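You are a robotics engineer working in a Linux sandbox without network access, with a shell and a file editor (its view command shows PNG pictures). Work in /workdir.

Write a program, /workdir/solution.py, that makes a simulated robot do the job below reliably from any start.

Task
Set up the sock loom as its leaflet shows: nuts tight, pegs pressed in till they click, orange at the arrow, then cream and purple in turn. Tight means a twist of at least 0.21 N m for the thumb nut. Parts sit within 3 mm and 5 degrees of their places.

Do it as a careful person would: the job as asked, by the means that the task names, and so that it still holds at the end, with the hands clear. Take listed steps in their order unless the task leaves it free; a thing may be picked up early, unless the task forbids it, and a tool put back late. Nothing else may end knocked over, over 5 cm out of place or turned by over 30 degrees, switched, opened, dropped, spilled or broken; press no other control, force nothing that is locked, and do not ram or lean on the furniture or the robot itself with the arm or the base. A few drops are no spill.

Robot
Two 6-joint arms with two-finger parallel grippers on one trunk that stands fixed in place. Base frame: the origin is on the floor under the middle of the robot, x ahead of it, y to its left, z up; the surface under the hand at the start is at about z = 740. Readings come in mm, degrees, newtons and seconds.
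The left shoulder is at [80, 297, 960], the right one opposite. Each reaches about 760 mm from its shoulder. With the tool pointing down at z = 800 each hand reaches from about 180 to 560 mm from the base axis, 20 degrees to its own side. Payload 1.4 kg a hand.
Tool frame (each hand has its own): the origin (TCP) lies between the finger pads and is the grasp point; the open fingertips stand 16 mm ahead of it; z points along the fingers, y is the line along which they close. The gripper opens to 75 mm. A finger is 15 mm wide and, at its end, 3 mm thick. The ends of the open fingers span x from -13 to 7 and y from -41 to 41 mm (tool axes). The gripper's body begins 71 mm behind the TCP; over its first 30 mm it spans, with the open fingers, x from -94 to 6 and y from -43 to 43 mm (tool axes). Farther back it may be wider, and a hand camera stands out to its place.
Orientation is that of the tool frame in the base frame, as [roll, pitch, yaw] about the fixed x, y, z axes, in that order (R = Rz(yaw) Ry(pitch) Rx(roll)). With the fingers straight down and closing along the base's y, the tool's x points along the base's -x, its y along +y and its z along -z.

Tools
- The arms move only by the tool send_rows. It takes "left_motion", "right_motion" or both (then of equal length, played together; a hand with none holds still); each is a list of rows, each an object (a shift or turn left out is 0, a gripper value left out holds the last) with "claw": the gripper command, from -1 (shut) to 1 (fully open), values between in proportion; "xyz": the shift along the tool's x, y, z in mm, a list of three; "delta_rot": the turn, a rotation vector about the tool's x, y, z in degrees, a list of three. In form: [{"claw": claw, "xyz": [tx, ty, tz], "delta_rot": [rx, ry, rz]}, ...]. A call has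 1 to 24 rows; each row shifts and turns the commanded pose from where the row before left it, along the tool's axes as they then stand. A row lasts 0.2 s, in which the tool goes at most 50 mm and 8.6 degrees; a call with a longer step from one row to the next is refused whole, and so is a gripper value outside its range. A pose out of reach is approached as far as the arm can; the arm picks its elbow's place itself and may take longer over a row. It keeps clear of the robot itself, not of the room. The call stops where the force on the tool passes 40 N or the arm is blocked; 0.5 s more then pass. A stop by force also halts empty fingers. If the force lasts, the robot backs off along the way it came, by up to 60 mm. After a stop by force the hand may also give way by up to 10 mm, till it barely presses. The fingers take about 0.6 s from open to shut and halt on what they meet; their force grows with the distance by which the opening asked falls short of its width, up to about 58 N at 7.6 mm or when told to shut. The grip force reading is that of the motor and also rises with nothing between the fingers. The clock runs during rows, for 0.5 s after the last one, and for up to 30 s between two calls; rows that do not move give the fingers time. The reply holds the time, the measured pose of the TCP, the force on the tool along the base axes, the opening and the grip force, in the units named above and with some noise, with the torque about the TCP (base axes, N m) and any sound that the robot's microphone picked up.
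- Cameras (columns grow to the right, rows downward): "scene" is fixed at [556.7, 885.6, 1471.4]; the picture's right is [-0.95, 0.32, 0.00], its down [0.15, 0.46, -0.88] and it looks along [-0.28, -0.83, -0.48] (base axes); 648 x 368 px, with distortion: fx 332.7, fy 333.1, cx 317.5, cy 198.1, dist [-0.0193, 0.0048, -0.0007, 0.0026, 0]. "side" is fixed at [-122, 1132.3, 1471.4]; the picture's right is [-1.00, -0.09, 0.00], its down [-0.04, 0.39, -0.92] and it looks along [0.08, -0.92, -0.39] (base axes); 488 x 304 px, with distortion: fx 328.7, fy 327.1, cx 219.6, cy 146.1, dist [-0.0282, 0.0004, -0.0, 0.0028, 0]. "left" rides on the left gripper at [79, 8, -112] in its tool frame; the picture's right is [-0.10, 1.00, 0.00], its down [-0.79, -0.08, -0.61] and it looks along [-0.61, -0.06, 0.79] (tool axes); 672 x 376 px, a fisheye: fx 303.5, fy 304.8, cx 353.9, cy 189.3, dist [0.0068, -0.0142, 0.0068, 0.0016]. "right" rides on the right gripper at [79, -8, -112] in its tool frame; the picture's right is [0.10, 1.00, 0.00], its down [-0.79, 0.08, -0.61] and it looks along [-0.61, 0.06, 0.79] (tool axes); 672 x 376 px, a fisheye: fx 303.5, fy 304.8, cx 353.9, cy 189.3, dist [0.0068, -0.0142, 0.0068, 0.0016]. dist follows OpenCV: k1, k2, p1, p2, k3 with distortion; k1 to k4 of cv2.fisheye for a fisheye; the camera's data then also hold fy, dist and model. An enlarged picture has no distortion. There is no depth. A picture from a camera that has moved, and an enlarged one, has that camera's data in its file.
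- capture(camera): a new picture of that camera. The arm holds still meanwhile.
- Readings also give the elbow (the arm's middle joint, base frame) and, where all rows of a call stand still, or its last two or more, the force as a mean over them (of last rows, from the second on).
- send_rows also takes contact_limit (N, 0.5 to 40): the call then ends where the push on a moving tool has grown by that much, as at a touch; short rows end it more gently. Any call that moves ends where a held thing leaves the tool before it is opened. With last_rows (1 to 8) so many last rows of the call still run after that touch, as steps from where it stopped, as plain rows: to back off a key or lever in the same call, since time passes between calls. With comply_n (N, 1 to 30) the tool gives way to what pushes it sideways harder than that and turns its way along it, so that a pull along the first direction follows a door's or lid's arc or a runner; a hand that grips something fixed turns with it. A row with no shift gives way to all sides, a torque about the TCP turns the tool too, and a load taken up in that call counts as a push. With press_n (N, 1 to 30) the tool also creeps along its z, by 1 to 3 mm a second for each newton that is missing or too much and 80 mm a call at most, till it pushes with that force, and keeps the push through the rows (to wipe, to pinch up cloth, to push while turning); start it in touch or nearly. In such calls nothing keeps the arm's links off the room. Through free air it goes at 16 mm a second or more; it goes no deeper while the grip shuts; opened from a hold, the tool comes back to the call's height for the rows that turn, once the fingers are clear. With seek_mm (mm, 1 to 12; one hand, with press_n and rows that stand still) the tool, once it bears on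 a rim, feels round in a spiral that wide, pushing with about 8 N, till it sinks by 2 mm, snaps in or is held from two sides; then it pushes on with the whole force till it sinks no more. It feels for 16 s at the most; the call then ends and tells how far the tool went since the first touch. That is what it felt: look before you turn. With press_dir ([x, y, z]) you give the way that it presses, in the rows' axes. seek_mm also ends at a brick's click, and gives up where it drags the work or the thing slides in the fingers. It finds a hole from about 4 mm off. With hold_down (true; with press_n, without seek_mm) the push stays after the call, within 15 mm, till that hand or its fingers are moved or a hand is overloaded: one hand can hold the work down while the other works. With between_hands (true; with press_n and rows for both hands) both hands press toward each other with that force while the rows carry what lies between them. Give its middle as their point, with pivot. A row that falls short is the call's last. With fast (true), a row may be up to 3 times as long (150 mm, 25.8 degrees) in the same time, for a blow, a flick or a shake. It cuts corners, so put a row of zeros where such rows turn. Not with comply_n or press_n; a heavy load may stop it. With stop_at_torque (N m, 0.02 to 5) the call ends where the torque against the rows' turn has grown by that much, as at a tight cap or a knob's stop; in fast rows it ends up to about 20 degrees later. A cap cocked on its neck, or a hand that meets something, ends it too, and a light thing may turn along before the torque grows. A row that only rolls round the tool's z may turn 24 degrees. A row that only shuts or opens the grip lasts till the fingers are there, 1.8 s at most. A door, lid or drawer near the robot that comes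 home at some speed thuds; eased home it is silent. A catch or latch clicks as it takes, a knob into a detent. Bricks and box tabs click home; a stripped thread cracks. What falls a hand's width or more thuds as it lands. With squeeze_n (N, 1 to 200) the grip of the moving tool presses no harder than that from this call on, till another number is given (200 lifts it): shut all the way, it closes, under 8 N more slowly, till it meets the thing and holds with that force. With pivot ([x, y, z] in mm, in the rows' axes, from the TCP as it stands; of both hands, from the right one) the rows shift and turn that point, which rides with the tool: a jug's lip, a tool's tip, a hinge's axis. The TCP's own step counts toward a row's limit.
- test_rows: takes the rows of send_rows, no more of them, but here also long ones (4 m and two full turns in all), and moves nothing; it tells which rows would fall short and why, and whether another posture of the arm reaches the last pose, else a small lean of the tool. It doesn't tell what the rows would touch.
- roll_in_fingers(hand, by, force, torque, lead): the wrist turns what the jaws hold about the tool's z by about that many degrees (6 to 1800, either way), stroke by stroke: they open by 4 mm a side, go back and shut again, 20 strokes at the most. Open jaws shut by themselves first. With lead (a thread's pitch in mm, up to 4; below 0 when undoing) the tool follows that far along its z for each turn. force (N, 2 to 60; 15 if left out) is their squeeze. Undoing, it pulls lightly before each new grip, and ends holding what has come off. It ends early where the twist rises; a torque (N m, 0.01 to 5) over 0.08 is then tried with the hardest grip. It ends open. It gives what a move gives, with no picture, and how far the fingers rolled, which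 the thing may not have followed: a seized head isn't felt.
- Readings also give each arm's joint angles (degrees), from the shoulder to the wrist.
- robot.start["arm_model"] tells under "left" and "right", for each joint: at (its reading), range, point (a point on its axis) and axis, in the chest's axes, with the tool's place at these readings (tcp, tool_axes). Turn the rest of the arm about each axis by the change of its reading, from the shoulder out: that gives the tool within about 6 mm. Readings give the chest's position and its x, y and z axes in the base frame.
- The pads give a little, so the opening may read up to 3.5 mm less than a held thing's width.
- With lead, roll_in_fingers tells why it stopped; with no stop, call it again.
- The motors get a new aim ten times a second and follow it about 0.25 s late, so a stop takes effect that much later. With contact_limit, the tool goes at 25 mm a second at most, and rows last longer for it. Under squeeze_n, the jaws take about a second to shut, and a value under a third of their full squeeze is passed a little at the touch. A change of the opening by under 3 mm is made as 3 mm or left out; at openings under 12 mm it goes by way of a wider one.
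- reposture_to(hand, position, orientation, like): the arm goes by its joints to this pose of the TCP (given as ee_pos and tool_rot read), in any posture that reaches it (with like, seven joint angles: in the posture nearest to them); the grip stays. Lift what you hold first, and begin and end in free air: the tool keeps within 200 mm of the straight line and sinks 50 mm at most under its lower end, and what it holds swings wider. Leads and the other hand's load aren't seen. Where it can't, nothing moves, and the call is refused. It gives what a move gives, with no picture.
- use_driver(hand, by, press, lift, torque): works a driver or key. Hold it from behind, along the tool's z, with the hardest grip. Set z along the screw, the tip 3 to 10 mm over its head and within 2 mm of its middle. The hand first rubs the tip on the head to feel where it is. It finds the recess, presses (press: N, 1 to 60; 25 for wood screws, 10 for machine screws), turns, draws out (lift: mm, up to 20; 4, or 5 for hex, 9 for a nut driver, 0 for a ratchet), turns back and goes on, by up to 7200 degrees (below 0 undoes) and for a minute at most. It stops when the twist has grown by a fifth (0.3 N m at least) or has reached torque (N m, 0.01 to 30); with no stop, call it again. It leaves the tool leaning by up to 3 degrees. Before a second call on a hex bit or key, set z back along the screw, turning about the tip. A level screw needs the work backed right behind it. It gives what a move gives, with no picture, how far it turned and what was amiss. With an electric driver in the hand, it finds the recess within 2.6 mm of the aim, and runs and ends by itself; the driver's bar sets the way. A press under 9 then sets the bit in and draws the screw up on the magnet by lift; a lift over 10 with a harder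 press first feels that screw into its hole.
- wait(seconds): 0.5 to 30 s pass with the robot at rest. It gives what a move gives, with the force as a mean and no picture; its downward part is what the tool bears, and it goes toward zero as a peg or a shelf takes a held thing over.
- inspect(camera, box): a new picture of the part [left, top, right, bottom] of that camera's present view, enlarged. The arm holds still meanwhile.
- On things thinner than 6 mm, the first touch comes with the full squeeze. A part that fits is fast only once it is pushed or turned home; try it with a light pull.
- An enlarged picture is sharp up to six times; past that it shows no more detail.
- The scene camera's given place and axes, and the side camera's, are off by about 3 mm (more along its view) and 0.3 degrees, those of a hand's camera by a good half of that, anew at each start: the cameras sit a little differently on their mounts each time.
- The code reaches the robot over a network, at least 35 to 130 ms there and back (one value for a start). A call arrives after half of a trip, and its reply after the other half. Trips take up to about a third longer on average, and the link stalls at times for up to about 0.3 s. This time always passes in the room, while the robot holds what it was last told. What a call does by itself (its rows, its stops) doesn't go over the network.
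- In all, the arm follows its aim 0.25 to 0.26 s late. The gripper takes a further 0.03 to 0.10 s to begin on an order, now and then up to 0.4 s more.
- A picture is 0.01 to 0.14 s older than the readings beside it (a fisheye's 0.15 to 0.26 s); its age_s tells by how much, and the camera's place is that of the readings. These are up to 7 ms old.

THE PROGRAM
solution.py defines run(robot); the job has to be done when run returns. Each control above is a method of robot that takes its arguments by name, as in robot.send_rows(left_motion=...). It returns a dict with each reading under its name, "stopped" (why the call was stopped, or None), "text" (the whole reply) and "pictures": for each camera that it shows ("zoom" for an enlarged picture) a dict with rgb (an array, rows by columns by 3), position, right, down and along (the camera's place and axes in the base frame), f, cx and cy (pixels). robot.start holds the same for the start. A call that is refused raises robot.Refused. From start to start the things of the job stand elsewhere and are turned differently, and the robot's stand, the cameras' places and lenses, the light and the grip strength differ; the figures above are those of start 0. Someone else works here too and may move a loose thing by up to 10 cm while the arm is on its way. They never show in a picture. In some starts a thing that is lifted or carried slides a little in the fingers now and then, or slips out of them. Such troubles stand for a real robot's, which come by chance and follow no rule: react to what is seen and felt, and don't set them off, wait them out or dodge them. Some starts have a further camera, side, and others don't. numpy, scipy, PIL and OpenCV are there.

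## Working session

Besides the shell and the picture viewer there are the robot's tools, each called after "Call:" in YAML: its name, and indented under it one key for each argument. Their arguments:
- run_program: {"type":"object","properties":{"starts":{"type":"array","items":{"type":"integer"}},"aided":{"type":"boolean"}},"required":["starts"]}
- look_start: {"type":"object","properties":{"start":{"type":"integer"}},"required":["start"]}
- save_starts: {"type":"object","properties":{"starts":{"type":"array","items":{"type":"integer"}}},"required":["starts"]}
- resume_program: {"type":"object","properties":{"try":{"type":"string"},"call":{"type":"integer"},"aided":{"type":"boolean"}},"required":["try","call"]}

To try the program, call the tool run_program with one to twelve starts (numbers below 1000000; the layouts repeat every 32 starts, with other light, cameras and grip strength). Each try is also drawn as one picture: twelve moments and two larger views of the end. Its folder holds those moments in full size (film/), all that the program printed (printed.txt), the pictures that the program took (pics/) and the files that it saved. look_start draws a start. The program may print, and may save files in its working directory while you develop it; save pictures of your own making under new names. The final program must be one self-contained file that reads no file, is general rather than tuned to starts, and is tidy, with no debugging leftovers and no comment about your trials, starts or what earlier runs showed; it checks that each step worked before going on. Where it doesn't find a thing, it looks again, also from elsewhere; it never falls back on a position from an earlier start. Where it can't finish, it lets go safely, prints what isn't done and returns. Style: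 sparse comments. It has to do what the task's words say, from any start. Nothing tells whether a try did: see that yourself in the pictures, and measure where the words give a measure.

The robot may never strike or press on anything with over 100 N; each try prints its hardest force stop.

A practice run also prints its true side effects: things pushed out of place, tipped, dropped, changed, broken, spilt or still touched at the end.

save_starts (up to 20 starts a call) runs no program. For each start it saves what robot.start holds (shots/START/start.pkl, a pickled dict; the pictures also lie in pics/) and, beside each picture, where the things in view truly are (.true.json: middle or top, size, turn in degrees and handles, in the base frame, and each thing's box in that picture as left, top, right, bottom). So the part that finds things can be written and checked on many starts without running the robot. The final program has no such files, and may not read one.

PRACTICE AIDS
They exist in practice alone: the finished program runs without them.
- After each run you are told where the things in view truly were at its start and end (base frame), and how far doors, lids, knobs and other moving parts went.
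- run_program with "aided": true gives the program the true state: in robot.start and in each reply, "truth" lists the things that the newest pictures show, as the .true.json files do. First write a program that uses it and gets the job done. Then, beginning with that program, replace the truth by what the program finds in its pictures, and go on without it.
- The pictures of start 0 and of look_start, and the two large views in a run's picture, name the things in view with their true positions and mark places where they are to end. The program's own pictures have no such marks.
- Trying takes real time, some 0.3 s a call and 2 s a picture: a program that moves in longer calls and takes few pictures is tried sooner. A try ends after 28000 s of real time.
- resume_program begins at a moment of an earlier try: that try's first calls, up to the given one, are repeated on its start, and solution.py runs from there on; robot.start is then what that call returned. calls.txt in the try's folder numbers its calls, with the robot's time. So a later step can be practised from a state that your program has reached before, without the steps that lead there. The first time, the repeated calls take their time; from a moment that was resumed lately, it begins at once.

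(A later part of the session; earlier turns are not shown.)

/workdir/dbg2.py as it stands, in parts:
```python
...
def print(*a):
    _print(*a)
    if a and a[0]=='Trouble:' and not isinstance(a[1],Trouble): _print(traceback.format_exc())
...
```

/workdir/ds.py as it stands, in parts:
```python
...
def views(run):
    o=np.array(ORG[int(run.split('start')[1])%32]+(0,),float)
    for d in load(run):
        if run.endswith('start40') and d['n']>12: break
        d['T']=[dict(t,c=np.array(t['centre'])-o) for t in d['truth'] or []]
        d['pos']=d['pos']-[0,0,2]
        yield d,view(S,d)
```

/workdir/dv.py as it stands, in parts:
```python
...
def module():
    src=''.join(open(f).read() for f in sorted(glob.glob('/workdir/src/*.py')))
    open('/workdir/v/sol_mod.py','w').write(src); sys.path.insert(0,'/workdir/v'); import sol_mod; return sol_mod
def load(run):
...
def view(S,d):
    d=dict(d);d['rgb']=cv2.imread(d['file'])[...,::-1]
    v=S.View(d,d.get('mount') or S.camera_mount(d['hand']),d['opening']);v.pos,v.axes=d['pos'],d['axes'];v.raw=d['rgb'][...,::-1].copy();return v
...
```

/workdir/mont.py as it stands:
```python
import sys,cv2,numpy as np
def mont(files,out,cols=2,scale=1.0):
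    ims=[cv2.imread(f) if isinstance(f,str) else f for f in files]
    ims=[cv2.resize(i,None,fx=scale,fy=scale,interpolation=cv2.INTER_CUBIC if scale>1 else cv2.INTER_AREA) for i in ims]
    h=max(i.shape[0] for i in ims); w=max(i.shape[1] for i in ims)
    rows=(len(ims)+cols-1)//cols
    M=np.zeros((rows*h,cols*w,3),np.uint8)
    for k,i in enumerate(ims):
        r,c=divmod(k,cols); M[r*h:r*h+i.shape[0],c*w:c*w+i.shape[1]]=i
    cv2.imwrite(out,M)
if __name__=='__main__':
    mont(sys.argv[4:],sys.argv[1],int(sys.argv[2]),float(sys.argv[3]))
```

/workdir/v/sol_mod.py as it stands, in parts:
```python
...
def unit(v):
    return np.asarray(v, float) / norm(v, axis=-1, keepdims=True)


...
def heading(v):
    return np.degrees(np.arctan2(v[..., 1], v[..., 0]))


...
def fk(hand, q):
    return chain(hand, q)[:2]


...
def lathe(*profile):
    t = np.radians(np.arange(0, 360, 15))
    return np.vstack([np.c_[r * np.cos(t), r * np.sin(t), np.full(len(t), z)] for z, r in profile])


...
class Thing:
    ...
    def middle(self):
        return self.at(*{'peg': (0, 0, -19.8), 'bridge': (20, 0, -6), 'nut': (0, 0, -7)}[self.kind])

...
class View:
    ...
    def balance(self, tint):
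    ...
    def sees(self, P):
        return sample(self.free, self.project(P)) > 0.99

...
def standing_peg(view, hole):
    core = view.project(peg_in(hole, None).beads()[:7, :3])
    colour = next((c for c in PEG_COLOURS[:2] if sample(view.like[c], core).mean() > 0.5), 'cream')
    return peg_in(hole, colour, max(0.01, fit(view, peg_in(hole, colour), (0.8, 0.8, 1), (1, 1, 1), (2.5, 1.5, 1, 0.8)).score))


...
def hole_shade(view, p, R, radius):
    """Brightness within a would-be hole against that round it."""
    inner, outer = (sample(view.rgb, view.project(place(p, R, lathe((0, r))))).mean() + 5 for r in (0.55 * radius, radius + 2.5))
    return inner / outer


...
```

View /workdir/v/a.png

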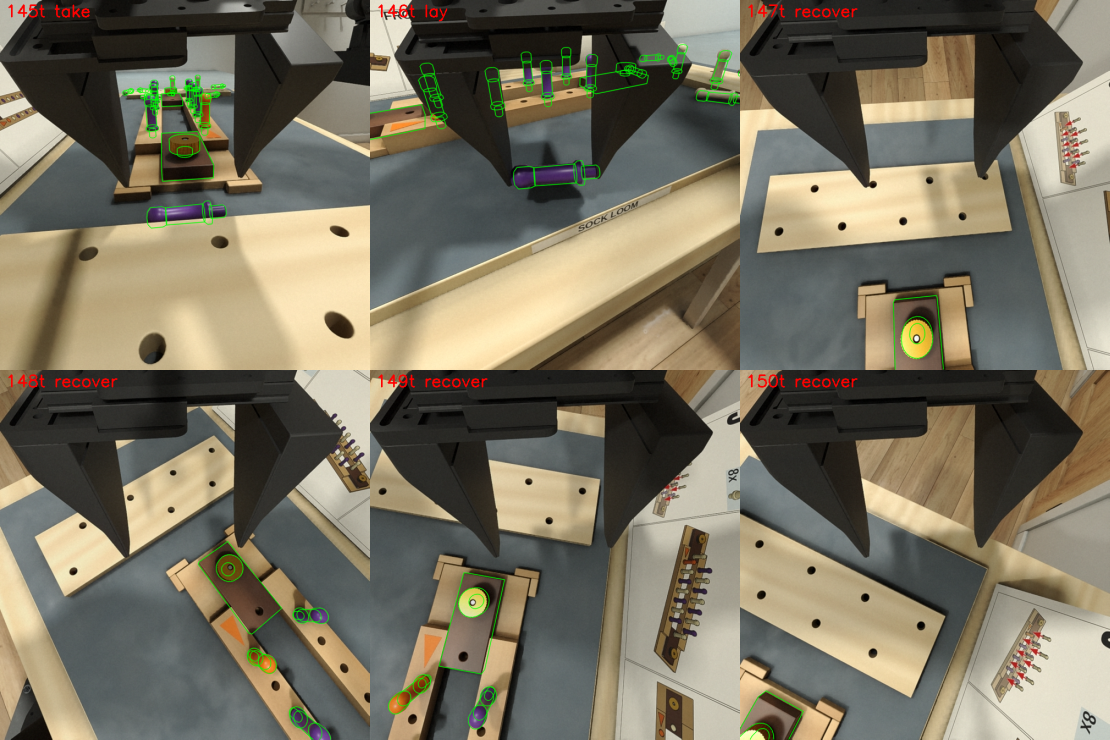

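```bash
cd /workdir && cat src/a_kin.py src/b_world.py; grep -n -B3 -A2 "out of reach, appr" runs/04[014]_*/log.txt | cut -c1-250
```

```text
"""Sets up the sock loom: two bridges, two thumb nuts, then sixteen pegs, in the leaflet's order.

Lengths are mm and angles degrees. The scene frame has the base's axes and its origin under the loom's middle.
"""
import contextlib
import itertools
from collections import namedtuple

import cv2
import numpy as np
from numpy.linalg import norm
from scipy.spatial.transform import Rotation

UP = np.array([0.0, 0.0, 1.0])
DOWN = np.diag([-1.0, 1.0, -1.0])


class Trouble(Exception):
    """A step did not work; the caller looks again and retries."""


def unit(v):
    return np.asarray(v, float) / norm(v, axis=-1, keepdims=True)


def expm(v):
    return Rotation.from_rotvec(v).as_matrix()


def logm(R):
    return Rotation.from_matrix(R).as_rotvec()


def rot(axis, degrees):
    a = np.radians(np.asarray(degrees, float))
    i = 'xyz'.index(axis)
    j, k = (i + 1) % 3, (i + 2) % 3
    R = np.zeros(a.shape + (3, 3))
    R[..., i, i] = 1
    R[..., j, j] = R[..., k, k] = np.cos(a)
    R[..., j, k], R[..., k, j] = -np.sin(a), np.sin(a)
    return R


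def apply(R, v):
    return (R @ np.asarray(v, float)[..., None])[..., 0]


def place(p, R, points):
    return p[..., None, :] + points @ np.swapaxes(R, -1, -2)


def grid(*axes):
    return [g.ravel() for g in np.meshgrid(*[np.asarray(a, float) for a in axes], indexing='ij')]


def heading(v):
    return np.degrees(np.arctan2(v[..., 1], v[..., 0]))


def tool(yaw=0.0, lean=0.0, side=0.0):
    """Fingers down; a lean swings them towards yaw and lowers the camera, side tilts the closing line."""
    return rot('z', yaw) @ rot('x', side) @ rot('y', -np.asarray(lean, float)) @ DOWN


# ---------------------------------------------------------------- kinematics

SIDE = {'left': 1.0, 'right': -1.0}
Q_LO = np.array([-148.0, -88, 20, -88, 2, -118])
Q_HI = np.array([173.0, 118, 175, 88, 178, 118])
TCP = np.array([44.0, 0, 166.3])


def foot(hand):
    return np.array([60.0, 300 * SIDE[hand], 960])


def chain(hand, q):
    s = SIDE[hand]
    R0 = rot('z', -s * q[..., 0])
    R1 = R0 @ rot('y', q[..., 1])
    R2 = R1 @ rot('y', q[..., 2] - 90)
    R3 = R2 @ rot('y', q[..., 3] - 90)
    R4 = R3 @ rot('x', s * (q[..., 4] - 90))
    R = R4 @ rot('z', s * q[..., 5]) @ DOWN
    shoulder = foot(hand) + R0 @ [20.0, 0, 0]
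    elbow = shoulder + R1 @ [0, 0, 264.0]
    wrist = elbow + R2 @ [245.0, 0, 60]
    cuff = wrist + R3 @ [0, 0, -74.0]
    axes = [-s * R0[..., 2], R0[..., 1], R0[..., 1], R0[..., 1], s * R3[..., 0], s * R4[..., 2]]
    return cuff + R @ TCP, R, [foot(hand), shoulder, elbow, wrist, cuff, cuff], axes, (R1, R2, R3)


def fk(hand, q):
    return chain(hand, q)[:2]


def ik(hand, p, R):
    s = SIDE[hand]
    w = p - R @ TCP - foot(hand)
    yaw = heading(w)
    L = rot('z', -yaw) @ R @ DOWN
    pitch = np.arctan2(L[..., 0, 2], L[..., 2, 2])
    tilt = np.degrees(-np.arcsin(np.clip(L[..., 1, 2], -1, 1)))
    roll = np.degrees(np.arctan2(L[..., 1, 0], L[..., 1, 1]))
    x = np.hypot(w[..., 0], w[..., 1]) - 20 + 74 * np.sin(pitch)
    z = w[..., 2] + 74 * np.cos(pitch)
    upper, fore, d = 264.0, np.hypot(245, 60), np.hypot(x, z)
    bend = np.arccos(np.clip((d * d - upper ** 2 - fore ** 2) / (2 * upper * fore), -1, 1))
    q1 = np.degrees(np.arctan2(x, z) - np.arctan2(fore * np.sin(bend), upper + fore * np.cos(bend)))
    q2 = np.degrees(bend + np.arctan2(60, 245))
    return np.stack([-s * yaw, q1, q2, np.degrees(pitch) - q1 - q2 + 180, 90 + s * tilt, s * roll], -1)


def gravity(hand, q):
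    _, R, (_, shoulder, elbow, wrist, cuff, _), axes, _ = chain(hand, q)
    masses = [(1.2, (shoulder + elbow) / 2, 1), (1.0, (elbow + wrist) / 2, 2), (0.4, (wrist + cuff) / 2, 3),
              (0.9, cuff + R @ [10, 0, 50.0], 5)]
    torque = np.zeros(np.shape(q))
    for j, at in enumerate((shoulder, elbow, wrist, cuff, cuff), 1):
        arm = sum(0.0098 * mass * (centre - at) for mass, centre, last in masses if last >= j)
        torque[..., j] = arm[..., 0] * axes[j][..., 1] - arm[..., 1] * axes[j][..., 0]
    return torque


# The read pose is off the true one by joint errors (offset, sine, cosine, sag) and small link errors.
Q_MID = np.array([15.0, 35, 85, 50, 90, 0])
LOOM_GUESS = np.array([490.0, -140, 0])
ERROR_SD = np.r_[2.5, 1.5, 1.0, 0.01, 2.5, 2.5, 1.5, 0.4, 3.0, 2.5, 1.5, 0.5, 3.0, 2.0, 1.5, 1.2, 2.5, 1.0, 1.5, 2.0,
                 3.0, 0.3, 0.3, 2.0, 120, 120, 5, [0.7] * 3, [1.5] * 3, [0.3] * 3, [2.0] * 9]
ORIGIN, AT_TOOL = slice(24, 27), slice(30, 33)
BOARD_DRIFT = np.r_[np.zeros(24), 0.35, 0.35, 0, 0, 0, 0.03, np.zeros(15)]


def true_pose(hand, q, errors):
    a = np.radians(q - Q_MID)
    terms = np.stack([np.ones_like(a), np.sin(a), np.cos(a) - 1, gravity(hand, q)], -1)
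    shape = errors.shape[:-1]
    shift, lean, at_tool, twist, *at_links = np.moveaxis(errors[..., 24:].reshape(shape + (7, 3)), -2, 0)
    p, R, _, _, links = chain(hand, q + (terms * errors[..., :24].reshape(shape + (6, 4))).sum(-1))
    p = p + apply(R, at_tool) + sum(apply(L, d) for L, d in zip(links, at_links))
    lean = expm(np.radians(lean))
    return apply(lean, p - foot(hand)) + foot(hand) + shift - LOOM_GUESS, lean @ R @ expm(np.radians(twist))


# ---------------------------------------------------------------- the kit and the hand

TABLE_Z, MAT_Z, PLATE_Z, RACK_Z, RAIL_Z, STUD_Z = 740.0, 751.0, 759.0, 763.0, 771.0, 785.0


def mirrored(x0, x1, y0, y1, top):
    return [(x0, x1, y0, y1, top), (x0, x1, -y1, -y0, top)]


MAT = (-198.7, 138.9, -409, 409, MAT_Z)
RACKS = mirrored(-165.4, 113.4, 255, 340, RACK_Z)
RAILS = [(-50, -22, -140, 140, RAIL_Z), (22, 50, -140, 140, RAIL_Z)]
PLATES = mirrored(-50, 50, 140, 205, PLATE_Z) + mirrored(-22, 22, 107, 140, PLATE_Z)
BRACKETS = mirrored(-58, -30, 186, 213, PLATE_Z) + mirrored(30, 58, 186, 213, PLATE_Z)
GROUND = np.array([(-240, 500, -900, 450, TABLE_Z), MAT] + RACKS + RAILS + PLATES + BRACKETS, float)
YARN_BOX = np.array([(172, 500, -445, -130, 820)], float)
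TRUNK = np.array([(-100, 160, -420, 420, 850)], float)  # the robot's plate, in the base frame
STUDS = np.array([(0, 173, STUD_Z), (0, -173, STUD_Z)])
RAIL_HOLES = np.array([(x, y, RAIL_Z) for x in (-33, 33) for y in range(90, -91, -30)])
RACK_HOLES = np.array([(x + 68 * k, s * y, RACK_Z) for s in (1, -1) for x, y in ((-145, 275), (-111, 320)) for k in range(4)])
HOLES = np.vstack([RAIL_HOLES, RACK_HOLES])


def lathe(*profile):
    t = np.radians(np.arange(0, 360, 15))
    return np.vstack([np.c_[r * np.cos(t), r * np.sin(t), np.full(len(t), z)] for z, r in profile])


def block(x0, x1, y0, y1, top, bottom):
    return np.stack(grid((x0, x1), (y0, y1), (bottom, top)), -1)


# Convex pieces. A peg's origin is its head's middle, with z towards the head; a bridge's is the top of its stud hole,
# with x towards its peg hole; a nut's is the middle of its top.
PEG_TIP, PEG_COLLAR, HEAD, HOLE_SPAN = -45.8, -35.8, 6.5, 54.0
SHAPES = {
    'peg': [lathe((PEG_TIP, 3), (-44.6, 4.05), (PEG_COLLAR, 4.05)), lathe((PEG_COLLAR, 7.5), (-33.3, 7.5), (-31.3, 5.85)),
            lathe((-31.3, 5.85), (-6.3, 5.5)), lathe((-6.3, 5.5), (-3.8, HEAD), (3.7, HEAD), (5.6, 4.2), (6.2, 0.3))],
    'bridge': [block(-26, 66, -21.5, 21.5, 0, -12)],
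    'nut': [lathe((-10, 13.85), (0, 13.85)), lathe((-15, 7), (-10, 7))]}


def beads(start, end, radius, count):
    return np.c_[np.linspace(start, end, count), np.full(count, radius)]


BEADS = {
    'peg': np.vstack([beads((0, 0, 0), (0, 0, -34), 7.2, 2), beads((0, 0, -7), (0, 0, -27), 5.8, 5), beads((0, 0, -42), 0, 4, 1)]),
    'bridge': np.vstack([beads((-20, y, -6), (60, y, -6), 6.5, 11) for y in (-15, 0, 15)]),
    'nut': np.c_[lathe((-7.5, 7))[::3], np.full(8, 7.5)]}


class Thing:
    def __init__(self, kind, colour, p, R, score=1.0, seen=1.0, refused=()):
        self.kind, self.colour, self.p, self.R = kind, colour, np.array(p, float), R
        self.score, self.seen, self.refused = score, seen, refused
        self.fixed, self.trust = False, 1

    def moved(self, p, R):
        return Thing(self.kind, self.colour, p, R, self.score, self.seen, self.refused)

    def swung(self, degrees):
        return self.moved(self.p, rot('y', degrees) @ self.R)

    def carried(self, p, R):
        return self.moved(p + R @ self.p, R @ self.R)

    def within(self, p, R):
        return self.moved(R.T @ (self.p - p), R.T @ self.R)

    def standing(self):
        return self.kind == 'peg' and self.R[2, 2] > 0.8

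    def doubtful(self):
        return self.trust < 2 and not self.standing()

    def at(self, *local):
        return self.p + self.R @ local

    def middle(self):
        return self.at(*{'peg': (0, 0, -19.8), 'bridge': (20, 0, -6), 'nut': (0, 0, -7)}[self.kind])

    def foot(self):
        return self.at(0, 0, {'peg': PEG_TIP, 'bridge': -12, 'nut': -15}[self.kind])

    def beads(self):
        return np.c_[place(self.p, self.R, BEADS[self.kind][:, :3]), BEADS[self.kind][:, 3]]


def floor_at(P):
    x, y = P[..., :1], P[..., 1:2]
    over = (x >= GROUND[:, 0]) & (x <= GROUND[:, 1]) & (y >= GROUND[:, 2]) & (y <= GROUND[:, 3])
    return np.where(over, GROUND[:, 4], TABLE_Z).max(-1)


def on_table(P, inset):
    return (P[..., 0] > -240 + inset) & (P[..., 0] < 230 - inset) & (P[..., 1] > -520 + inset) & (P[..., 1] < 450 - inset)


def over_loom(P, margin=0):
    return np.all(np.abs(P[..., :2]) < np.array([50, 205]) + margin, -1)


def rim(x0, x1, y0, y1, top):
    """Points along the free edges of a box's top, each with its outward normal."""
    corners = np.array([(x0, y0, top), (x1, y0, top), (x1, y1, top), (x0, y1, top)])
    for a, b in zip(corners, np.roll(corners, -1, 0)):
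        out = np.cross(unit(b - a), UP)
        yield from (np.r_[P, out] for P in np.linspace(a, b, int(norm(b - a) / 8) + 2)[1:-1] if floor_at(P + 3 * out) < top)


EDGES = np.array([edge for box in RACKS + RAILS + PLATES[:2] + [MAT] for edge in rim(*box)])


def box_gap(P, boxes):
    x, y, z = P[..., :1], P[..., 1:2], P[..., 2:]
    d = [np.maximum(boxes[:, 0] - x, x - boxes[:, 1]), np.maximum(boxes[:, 2] - y, y - boxes[:, 3]), z - boxes[:, 4]]
    outside = np.sqrt(sum(np.maximum(v, 0) ** 2 for v in d))
    return (outside + np.minimum(np.maximum(np.maximum(d[0], d[1]), d[2]), 0)).min(-1)


def bead_gap(P, things, studs=STUDS):
    spheres = np.vstack([np.zeros((0, 4))] + [beads(s - 3 * UP, s - 19 * UP, 3.5, 5) for s in studs] + [t.beads() for t in things])
    gap = np.full(P.shape[:-1], 40.0)
    low = P[..., 2] < spheres[:, 2].max(initial=0) + 47
    if low.any():
        Q = P[low]
        near = spheres[np.all((spheres[:, :2] > Q[:, :2].min(0) - 47) & (spheres[:, :2] < Q[:, :2].max(0) + 47), 1)]
        squares = (Q ** 2).sum(1)[:, None] - 2 * Q @ near[:, :3].T + (near[:, :3] ** 2).sum(1)
        gap[low] = (np.sqrt(np.abs(squares)) - near[:, 3]).min(1, initial=40.0)
    return gap


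def finger(heights):
    """Corners of the finger's cross-sections, with y measured outwards from its pad."""
    z = np.asarray(heights, float)
    back = np.interp(z, (-60, -51, -46, -33, 0, 16), (-97, -97, -75, -50, -20, -7))
    thick = np.interp(z, (-50, -12, 0, 16), (22, 7, 4.7, 2.5))
    return np.vstack([np.c_[6 + (back - 6) * a, thick * b, z] for a in (0, 0.5, 1) for b in (0, 1)])


FINGER = np.vstack([finger((16, 11, 5, -2, -10, -21, -33, -46, -55)), finger((-16, -27, -40, -48.5))[16:]])
HOUSING = np.vstack([block(-97, 6, -45, 45, -58, -100), block(-45, 6, -20, 20, -62, -100),
                     np.stack(grid((-97, -80), range(-33, 34, 11), [-62]), -1)])
CAMERA_ROOM = block(73, 99, -20, 20, -100, -127)
FINGER_OUTLINE = np.array([(6.3, 7.2, -13.7), (6.3, 5, -1.7), (6.3, 2.3, 14.3), (6.3, 0, 14.3), (-6.9, 0, 14.3), (-19.6, 0, -1.7)])


def hand_points(opening, camera=CAMERA_ROOM):
    sides = np.repeat([1, -1, 0], [len(FINGER), len(FINGER), len(HOUSING) + len(camera)])
    return np.vstack([FINGER, FINGER * [1, -1, 1], HOUSING, camera]) + np.multiply.outer(opening, np.outer(sides, [0, 0.5, 0]))


def camera_mount(hand):
    s = SIDE[hand]
    axes = np.array([[-0.0975 * s, 0.9952, 0], [-0.7867, -0.077 * s, -0.6126], [-0.6097, -0.0597 * s, 0.7903]])
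    return np.array([79.05, 7.77 * s, -112.4]), expm(logm(axes.T))


def camera_shell(hand):
    cube = np.stack(grid(*[(-13, 0, 13)] * 3), -1)
    return place(np.array([84, 8 * SIDE[hand], -115.0]), camera_mount(hand)[1], cube[cube.any(1)])


runs/040_start1025/log.txt-9-   on stud yaw -90 lean 10 side 5 t156
runs/040_start1025/log.txt-10-   confirm brown [-206.8  153.7  754.7] h-91 e-3 s0.90 True t161
runs/040_start1025/log.txt-11-t161 CARRY left brown [-208.   153.2  752.8] h-91 e0 s0.87 yaw 69 lean -23 side -13 open 60 w 43 cost 9.0 d0.7  v27
runs/040_start1025/log.txt:12:      ! t174 left hand out of reach, approached as far as the arm can: row 13 (row 13: the arm would meet the robot's body; short by 5.0 mm and 1.0 degrees)
runs/040_start1025/log.txt-13-Trouble: the pose is out of reach
runs/040_start1025/log.txt-14-   recover t174 [-213.3  192.9  797.9] w 60.1 v27 
--
runs/040_start1030/log.txt-51-   slide 173.0 q2 77 [2.8 0.1] -> [-0.4  0.2 -8.2]
runs/040_start1030/log.txt-52-   on stud yaw 48 lean 20 side -1 t761
runs/040_start1030/log.txt-53-t761 tighten [  0. 173. 785.]
runs/040_start1030/log.txt:54:      ! t997 left hand out of reach, approached as far as the arm can: row 1 (row 1: the arm can't take that pose from this posture; short by 0.0 mm and 3.0 degrees)
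runs/040_start1030/log.txt-55-Trouble: the pose is out of reach
runs/040_start1030/log.txt-56-   recover t998 [ -1.5 172.3 791.3] w 44.2 v62 
--
runs/040_start1030/log.txt-193-      measure 0.99 p [1.7 0.2 8.5] b 26.3 side 8.5 v157
runs/040_start1030/log.txt-194-      measure 0.72 p [ 1.6 -0.   8.5] b 22.5 side 8.7 v158
runs/040_start1030/log.txt-195-   enter [-32.8   0.1] yaw 25 q2 125 [-0.9 -1. ] seen [ 3.6 -0.3 -2.6] IN
runs/040_start1030/log.txt:196:      ! t1999 right hand out of reach, approached as far as the arm can: row 1 (row 1: the arm would meet the robot's body; short by 4.0 mm and 1.0 degrees) heard: snap
runs/040_start1030/log.txt-197-   press F 20 depth 9.5 SNAP ()
runs/040_start1030/log.txt-198-t2005 PICK right cream [  40.2 -392.8  758. ] h157 e1 s0.97 yaw -23 lean 1 side 0 open 27 w 13 cost 7.9 d0.7 head v159
--
runs/040_start1039/log.txt-36-   slide 173.0 q2 87 [1.5 0. ] -> [-1.   0.3 -8.9]
runs/040_start1039/log.txt-37-   on stud yaw -117 lean 9 side -0 t644
runs/040_start1039/log.txt-38-t644 tighten [  0. 173. 785.]
runs/040_start1039/log.txt:39:      ! t804 left hand out of reach, approached as far as the arm can: row 1 (row 1: the arm can't take that pose from this posture; short by 0.0 mm and 3.0 degrees)
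runs/040_start1039/log.txt-40-Trouble: the pose is out of reach
runs/040_start1039/log.txt-41-   recover t805 [  1.7 175.6 792.6] w 43.7 v45 
--
runs/040_start1049/log.txt-32-   slide 173.0 q2 64 [ 0.9 -0.7] -> [ 1.  -0.6 -9. ]
runs/040_start1049/log.txt-33-   on stud yaw 48 lean 24 side -1 t616
runs/040_start1049/log.txt-34-t616 tighten [  0. 173. 785.]
runs/040_start1049/log.txt:35:      ! t730 left hand out of reach, approached as far as the arm can: row 1 (row 1: the arm can't take that pose from this posture; short by 0.0 mm and 3.0 degrees)
runs/040_start1049/log.txt-36-Trouble: the pose is out of reach
runs/040_start1049/log.txt-37-   recover t731 [ -1.7 174.1 793.8] w 44.0 v42 
--
runs/041_start1036/log.txt-26-   slide -173.0 q2 99 [1.5 0. ] -> [-0.4  0.4 -8.8]
runs/041_start1036/log.txt-27-   on stud yaw -93 lean 9 side 0 t387
runs/041_start1036/log.txt-28-t387 tighten [   0. -173.  785.]
runs/041_start1036/log.txt:29:      ! t608 right hand out of reach, approached as far as the arm can: row 1 (row 1: the arm can't take that pose from this posture; short by 0.0 mm and 3.0 degrees)
runs/041_start1036/log.txt-30-Trouble: the pose is out of reach
runs/041_start1036/log.txt-31-   recover t609 [  -0.1 -172.7  790.7] w 43.9 v58 
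--
runs/041_start1050/log.txt-22-   slide -173.0 q2 93 [1.5 0. ] -> [-0.  -0.  -7.3]
runs/041_start1050/log.txt-23-   on stud yaw -63 lean 30 side -0 t254
runs/041_start1050/log.txt-24-t254 tighten [   0. -173.  785.]
runs/041_start1050/log.txt:25:      ! t342 right hand out of reach, approached as far as the arm can: row 1 (row 1: the arm can't take that pose from this posture; short by 0.0 mm and 3.0 degrees)
runs/041_start1050/log.txt-26-Trouble: the pose is out of reach
runs/041_start1050/log.txt-27-   recover t343 [   0.1 -173.2  795. ] w 44.5 v38 
--
runs/044_start2055/log.txt-29-   slide 173.0 q2 85 [1.5 0. ] -> [-1.9  0.6 -7.4]
runs/044_start2055/log.txt-30-   on stud yaw -27 lean 27 side 0 t324
runs/044_start2055/log.txt-31-t324 tighten [  0. 173. 785.]
runs/044_start2055/log.txt:32:      ! t562 left hand out of reach, approached as far as the arm can: row 1 (row 1: the arm can't take that pose from this posture; short by 0.0 mm and 3.0 degrees)
runs/044_start2055/log.txt-33-Trouble: the pose is out of reach
runs/044_start2055/log.txt-34-   recover t563 [  1.1 174.5 792.1] w 43.6 v40 
--
runs/044_start2056/log.txt-159-   press F 16 depth 10.4 SNAP ()
runs/044_start2056/log.txt-160-t1825 CARRY left purple [  5.8 243.2 758. ] h179 e-1 s0.63 yaw -91 lean 30 side -1 open 67 w 51 cost 2.6 d0.7  v145
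runs/044_start2056/log.txt-161-   got w 51.1 p [ 2.5 18.1 11.8] b -117.3 side -90.0 
runs/044_start2056/log.txt:162:      ! t1870 left hand out of reach, approached as far as the arm can: row 1 (row 1: the arm can't take that pose from this posture; short by 0.0 mm and 3.0 degrees)
runs/044_start2056/log.txt-163-      ! t1871 heard: thud
runs/044_start2056/log.txt-164-Trouble: the pose is out of reach
--
runs/044_start2063/log.txt-30-   slide 173.0 q2 87 [1.5 0. ] -> [ 0.   1.7 -9.3]
runs/044_start2063/log.txt-31-   on stud yaw -117 lean 10 side -0 t550
runs/044_start2063/log.txt-32-t550 tighten [  0. 173. 785.]
runs/044_start2063/log.txt:33:      ! t685 left hand out of reach, approached as far as the arm can: row 1 (row 1: the arm can't take that pose from this posture; short by 0.0 mm and 3.0 degrees)
runs/044_start2063/log.txt-34-Trouble: the pose is out of reach
runs/044_start2063/log.txt-35-   recover t686 [  0.8 174.6 793.6] w 44.1 v41 
```

```bash
cd /workdir && cat dbg2.py; python3 - <<'E'
import dv,numpy as np
np.set_printoptions(precision=1,suppress=True)
S=dv.module();V=dv.load('044_start2056')
d=V[146];print(d['q'],d['cmd'],d['tool'],S.fk('left',d['q']),S.Q_LO,S.Q_HI)
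E
```

```text
# ---- job tracing
import traceback
def T(): return 't%.0f'%LAST.get('t',0)
def deg(R):
    y=heading(R[:,1])-90; Q=rot('z',-y)@R
    return 'yaw %.0f lean %.0f side %.0f'%((y+180)%360-180,np.degrees(np.arctan2(Q[0,2],-Q[2,2])),np.degrees(np.arcsin(R[2,1])))
def desc(t): return '%s%s %s h%.0f e%.0f s%.2f'%(t.colour,' STAND' if t.standing() else '',t.middle(),heading(-t.R[:,2] if t.kind=='peg' else t.R[:,0]),np.degrees(np.arcsin(t.R[2,2 if t.kind=='peg' else 0])),t.score)
def wrap(cls,name,before=None,after=None):
    f=getattr(cls,name)
    def g(self,*a,**k):
        old=TAG[0]
        if cls is Job and name!='observe': TAG[0]=name
        if before: before(self,*a,**k)
        try: r=f(self,*a,**k)
        finally: TAG[0]=old
        if after: after(self,r,*a,**k)
        return r
    setattr(cls,name,g)
def held(a):
    h=a.held; return 'p %s b %.1f side %.1f'%(h.p,swing(h),np.degrees(np.arcsin(np.clip(-h.R[1,2],-1,1)))) if h.kind=='peg' else 'p %s'%h.p
wrap(Job,'take',lambda s,arm,t,g,f:print(T(),'PICK' if f else 'CARRY',arm.hand,desc(t),deg(g.R),'open %d w %.0f cost %.1f d%.1f'%(g.opening,g.width,g.cost,arm.daring),'head' if g.by_head else '','v%d'%NVIEW[0]),
     lambda s,r,arm,t,g,f:print('   got w %.1f'%arm.opening,held(arm),'' if apart(s.grasp,g.p,g.R)<1 else 'replanned '+deg(s.grasp.R)))
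wrap(Job,'swipe',lambda s,goal:print('   swipe to',goal,'from %.0f'%swing(s.arm.held)))
_ps=plan_swipe
def plan_swipe(arm,goal):
    r=_ps(arm,goal); print('      wall',r[0][-1],deg(r[1]),'gain %.0f n %d'%(r[3],len(r[0]))); return r
wrap(Arm,'measure',None,lambda a,r,*x,**k:print('      measure %.2f'%r,held(a),'v%d'%(NVIEW[0]-1)))
def post_enter(s,r,hole,yaw,o): print('   enter',hole[:2],'yaw %.0f q2 %.0f'%(yaw,s.arm.q[2]),o,'seen',rot('z',-yaw)@(s.arm.tip()-hole),'IN' if r is None else 'miss')
wrap(Job,'enter',None,post_enter)
wrap(Arm,'line',None,lambda a,r,p,*x,**k:LAST['d'].append('%.0f:%.1f'%(p[2],a.pose()[0][2])) if 'd' in LAST else None)
wrap(Arm,'draws_out',lambda a,*x:LAST.update(d=[]),lambda a,r,*x:print('   draws_out',r,*x,*LAST.pop('d',''),'w %.1f'%a.opening,T(),'v%d'%NVIEW[0]))
wrap(Job,'review',None,lambda s,r:print(T(),'review v%d'%NVIEW[0]))
def pre_push(a,point,force,sway=0): LAST['F']=max(LAST.get('F',0),force)
wrap(Arm,'push',pre_push)
wrap(Job,'press',lambda s,*a:LAST.update(F=0),lambda s,r,h,f,sway=0:print('   %s F %.0f'%('rock' if sway else 'press',LAST['F']),'depth %.1f'%r,'SNAP' if 'snap' in s.arm.heard else 'none',s.arm.held.refused))
def post_slide(s,r,mark,R,off,way,tilt):
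    if s.arm.held.kind!='peg': print('   slide',mark[1],'q2 %.0f'%s.arm.q[2],off[:2],'->',s.arm.tip()-mark)
wrap(Job,'slide_in',None,post_slide)
def pre_rails(s,hand): LAST['rails']=[]; LAST['tw']=[]
wrap(Job,'drop_between_rails',pre_rails,lambda s,r,h:print('   rails',LAST.pop('rails')))
def post_follow(a,r,path,*x,**k):
    if 'rails' in LAST and len(path)==14 and x: LAST['rails'].append((round(float(a.tip()[2]),1),round(float(a.held.carried(*a.pose()).at(60,0,-12)[2]),1)))
wrap(Arm,'follow',None,post_follow)
wrap(Job,'lay',None,lambda s,r:print('   laid',deg(s.arm.pose()[1]),s.arm.pose()[0]))
wrap(Job,'fit_on_stud',None,lambda s,r:print('   on stud',deg(s.arm.pose()[1]),T()))
wrap(Job,'tighten',lambda s,stud:(LAST.update(tw=[]),print(T(),'tighten',stud)),lambda s,r,stud:print('   tight',s.arm.hand,deg(s.arm.pose()[1]),len(LAST['tw']),np.array(LAST['tw'][-14:]).round(2).tolist()))
wrap(Arm,'follow',None,lambda a,r,*x,**k:LAST['tw'].append(a.twist) if k.get('slack')==10 else None)
wrap(Job,'survey',None,lambda s,r,*a:print(T(),'survey',{c:len(s.loose(c)) for c in list(PLACES)+[None]},'v%d'%NVIEW[0]))
wrap(Job,'recover',lambda s:print('   recover',T(),s.arm.pose()[0],'w',s.arm.opening,'v%d'%NVIEW[0],LAST.pop('rails','')))
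wrap(Job,'fit_peg')
def logged_things(s,r):
    with open('after.pkl','ab') as fh: pickle.dump((r.n,[(t.kind,t.colour,t.p,t.R,t.score) for t in s.things]),fh)
wrap(Job,'observe',None,logged_things)
def summary(s,r): print('END',T(),'open',{c:len(s.open_places(c)) for c in PLACES},'tight',len(s.tight),'fails',len(s.failed),'cpu %.0f'%time.process_time(),'MB',resource.getrusage(0).ru_maxrss//1024)
wrap(Job,'finish',None,summary)

_print=print
def print(*a):
    _print(*a)
    if a and a[0]=='Trouble:' and not isinstance(a[1],Trouble): _print(traceback.format_exc())
def run(robot):
    job=Job(robot)
    try: job.work()
    except TimeUp: print('TIME UP')
    except Exception: print('CRASH',traceback.format_exc())
    job.finish()
wrap(Job,'confirm',None,lambda s,r,t:print('   confirm',desc(t),any(overlap(u,t)>5 for u in s.lying()),T()))
[52.7 42.9 88.2 27.8 99.4 30.1] [ 52.9  44.5  88.2  27.2 100.4  30.9] (array([-179. ,   30.5,  789.1]), array([[-0.9,  0.3,  0.3],
       [ 0.3,  0.9, -0.1],
       [-0.3, -0. , -0.9]])) (array([352.4, -74.8, 798.6]), array([[-0.9,  0.4,  0.3],
       [ 0.3,  0.9, -0.2],
       [-0.4, -0. , -0.9]])) [-148.  -88.   20.  -88.    2. -118.] [173. 118. 175.  88. 178. 118.]
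```

```bash
cd /workdir && cat > t52.py <<'E'
# how far laid things move after release
import pickle,glob,numpy as np,dv,re
np.set_printoptions(precision=0,suppress=True)
S=dv.module()
def rd(f):
    out=[];f=open(f,'rb')
    while True:
        try: out.append(pickle.load(f))
        except EOFError: return out
rows=[]
for d in sorted(glob.glob('runs/03[6-9]_*')+glob.glob('runs/04[014]_*')):
    try: V=rd(d+'/views.pkl');A=dict(rd(d+'/after.pkl'))
    except Exception: continue
    for a,b in zip(V,V[1:]):
        if a['tag']=='lay' and b['tag']=='lay' and a['held'] and not b['held'] and a['held'][0]=='peg':
            k,c,p,R,s=b['things'][-1];t=S.Thing(k,c,p,R)
            old=[x[2] for x in b['things'][:-1]]
            res=[]
            for n in range(b['n'],b['n']+6):
                new=[S.Thing(*x[:4]) for x in A.get(n,[]) if x[1]==c and np.linalg.norm(x[2]-p)>1e-6 and min([np.linalg.norm(x[2]-o) for o in old]+[99])>12]
                if new: res.append(min(new,key=lambda u:np.linalg.norm(u.middle()-t.middle())).middle()-t.middle())
            way='ends' if a['opening']>40 else 'head' if a['opening']>12.3 else 'shaft'
            rows.append((way,np.linalg.norm(res[-1][:2]) if res else -1,d[5:],t.middle(),round(float(S.heading(R[:,2]))),res[-1] if res else None))
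for w in ('ends','head','shaft'):
    r=sorted([x for x in rows if x[0]==w],key=lambda x:-x[1]);D=np.array([x[1] for x in r]);print(w,len(r),(D<0).sum(),np.percentile(D[D>=0],[50,75,90,97]))
    for x in r[:8]: print('  %.0f'%x[1],*x[2:])
X=np.array([x[3] for x in rows]);print(np.histogram(X[:,0],[-200,-163,-139,-115,-91,-60,50]),(np.abs(X[:,1])>300).sum())
E
python3 t52.py
```

```text
ends 152 1 [ 5.  9. 20. 36.]
  247 040_start1029 [-150.   54.  760.] -130 [  -9. -246.   -2.]
  55 040_start1027 [-152.  163.  759.] 150 [ -3. -55.  -1.]
  52 044_start2062 [-150.   78.  760.] -70 [-9. 52. -3.]
  40 040_start1044 [-127.  161.  761.] -30 [21. 34. -3.]
  37 036_start20 [-127.   -1.  762.] -30 [18. 33. -5.]
  34 039_start51 [-149.   57.  762.] 150 [16. 30. -4.]
  34 039_start25 [-102.  -81.  761.] -10 [ 1. 34. -4.]
  24 044_start2073 [-151.  -80.  761.] -30 [13. 20. -3.]
head 50 0 [ 3.  4.  6. 41.]
  218 036_start20 [-103.   80.  761.] 119 [ -47. -212.   -4.]
  68 041_start1050 [-127.   83.  762.] 136 [-27. -62.  -4.]
  10 039_start265 [-153.  -22.  766.] 142 [-10.  -4.  -9.]
  10 039_start23 [-146.  -76.  766.] 59 [ 7.  7. -8.]
  6 036_start23 [-104.  110.  761.] 82 [ 0. -6. -4.]
  6 044_start2063 [-104.  109.  765.] -117 [-2. -6. -7.]
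  5 036_start22 [-153.  -54.  759.] -98 [ 1. -5. -1.]
  5 036_start18 [-177.   81.  770.] 100 [  4.  -2. -12.]
shaft 169 1 [ 3.  5. 11. 76.]
  299 039_start297 [-176.  108.  759.] -100 [  47. -295.   -2.]
  216 039_start48 [-105.   28.  760.] -79 [   6. -216.   -2.]
  206 040_start1027 [-155. -107.  763.] 60 [122. 167.  24.]
  182 039_start297 [-149.   54.  759.] -140 [182.   6.  28.]
  78 039_start265 [-128.  136.  760.] 80 [15. 77. -2.]
  76 036_start22 [-127.  161.  759.] -60 [54. 53. -2.]
  66 040_start1029 [-174.  -28.  761.] -80 [60. 28. -4.]
  57 040_start1032 [-152.    1.  758.] -40 [  1. -57.   0.]
(array([ 23, 177,  95,  75,   0,   1]), array([-200, -163, -139, -115,  -91,  -60,   50])) 3
```

```bash
cd /workdir && cat > t53.py <<'E'
# standing-peg scores at rack holes believed empty / believed full
import dv,numpy as np,cv2,sys,pickle,glob,time
S=dv.module();out=[]
for run in sys.argv[2:]:
    V=dv.load(run)
    A=set();f=open(f'runs/{run}/after.pkl','rb')
    try:
        while True: A.add(pickle.load(f)[0])
    except EOFError: pass
    B={};f=open(f'runs/{run}/views.pkl','rb')
    try:
        while True: d=pickle.load(f);B[d['n']]=d['things']
    except EOFError: pass
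    for d in V:
        if d['n'] not in A: continue
        v=dv.view(S,d); v.balance(d['tint'])
        for hole in S.RACK_HOLES:
            if S.unit(v.pos-hole)[2]<0.6 or not v.sees(hole+S.lathe((0,7))).all(): continue
            there=[(t[1],float(t[4])) for t in B[d['n']] if np.linalg.norm((t[2]-hole)[:2])<5 and t[3][2,2]>.8]
            shade=S.hole_shade(v,hole,np.eye(3),4.2)
            if shade<.6 and not there: continue
            peg=S.standing_peg(v,hole)
            out.append((run,d['n'],tuple(hole),float(shade),bool(v.sees(hole+44*S.UP)),peg.colour,float(peg.score),there,d['holes']))
pickle.dump(out,open(sys.argv[1],'wb'))
E
R=($(ls runs | grep ^044)); time (OMP_NUM_THREADS=1 python3 t53.py v/s1.pkl ${R[@]:0:6} & OMP_NUM_THREADS=1 python3 t53.py v/s2.pkl ${R[@]:6}; wait)
python3 - <<'E'
import pickle,numpy as np
O=pickle.load(open('/workdir/v/s1.pkl','rb'))+pickle.load(open('/workdir/v/s2.pkl','rb'))
print('believed empty, not dark:')
E=sorted([o for o in O if not o[7] and o[4] and not (o[0].endswith('2051') and o[2][:2]==(-145,275))],key=lambda o:-o[6]);print(len(E))
for o in E[:14]: print(o[0],o[1],np.array(o[2]),'%.2f'%o[3],o[5],'%.2f'%o[6])
print('believed there, dark:')
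E=sorted([o for o in O if o[7] and o[3]<.6],key=lambda o:-o[6]);print(len(E))
for o in E[:10]: print(o[0],o[1],np.array(o[2]),'%.2f'%o[3],o[4],o[5],'%.2f'%o[6],o[7])
print('known pegs lowest shade')
E=sorted([o for o in O if o[7] and o[7][0][1]>.7],key=lambda o:o[3]);print(len(E))
for o in E[:10]: print(o[0],o[1],np.array(o[2]),'%.2f'%o[3],o[4],o[5],'%.2f'%o[6],o[7],o[8])
for c in ('purple','cream'): print(c,np.percentile([o[6] for o in E if o[4] and o[7][0][0]==c],[5,25,50,75,95]))
E
```

```text
believed empty, not dark:
1
044_start2055 30 [-145.  275.  763.] 0.78 cream 0.10
believed there, dark:
156
044_start2051 18 [-145.  275.  763.] 0.51 True purple 0.80 [('purple', 0.8379322566563758)]
044_start2055 15 [ 59. 275. 763.] 0.36 True cream 0.27 [(None, 0.0)]
044_start2056 9 [  59. -275.  763.] 0.16 True cream 0.22 [(None, 0.0)]
044_start2055 9 [  93. -320.  763.] 0.15 True cream 0.20 [(None, 0.0)]
044_start2073 8 [ -43. -320.  763.] 0.48 True cream 0.17 [(None, 0.0)]
044_start2051 9 [  -9. -275.  763.] 0.18 True cream 0.16 [(None, 0.0)]
044_start2056 16 [ 93. 320. 763.] 0.25 True cream 0.16 [(None, 0.0)]
044_start2051 9 [ -43. -320.  763.] 0.12 True cream 0.15 [(None, 0.0)]
044_start2048 17 [-43. 320. 763.] 0.11 True cream 0.14 [(None, 0.0)]
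044_start2062 9 [  59. -275.  763.] 0.21 True cream 0.14 [(None, 0.0)]
known pegs lowest shade
142
044_start2051 18 [-145.  275.  763.] 0.51 True purple 0.80 [('purple', 0.8379322566563758)] 0
044_start2062 17 [-145.  275.  763.] 0.71 True purple 0.83 [('purple', 0.8175053211184712)] 4
044_start2062 24 [ 59. 275. 763.] 0.71 False purple 0.01 [('purple', 0.7949546218264116)] 11
044_start2075 53 [-77. 275. 763.] 0.72 True purple 0.67 [('purple', 0.8608913918259452)] 4
044_start2051 17 [-145.  275.  763.] 0.72 True purple 0.84 [('purple', 0.7830396965066092)] 7
044_start2071 48 [ 25. 320. 763.] 0.73 True purple 0.77 [('purple', 0.8597737871138378)] 4
044_start2071 48 [ -9. 275. 763.] 0.73 False purple 0.73 [('purple', 0.8417110163680724)] 4
044_start2071 22 [ 25. 320. 763.] 0.74 True purple 0.86 [('purple', 0.8055423989770534)] 7
044_start2051 16 [-77. 275. 763.] 0.75 True purple 0.80 [('purple', 0.7738851518607832)] 6
044_start2073 24 [-145.  275.  763.] 0.76 True purple 0.49 [('purple', 0.812210058500791)] 0
purple [0.66667998 0.7327422  0.77248357 0.80336067 0.85453069]
cream [0.40707529 0.54643019 0.5943424  0.64574186 0.70684608]
real	0m27.292s
user	0m45.041s
sys	0m0.566s
```

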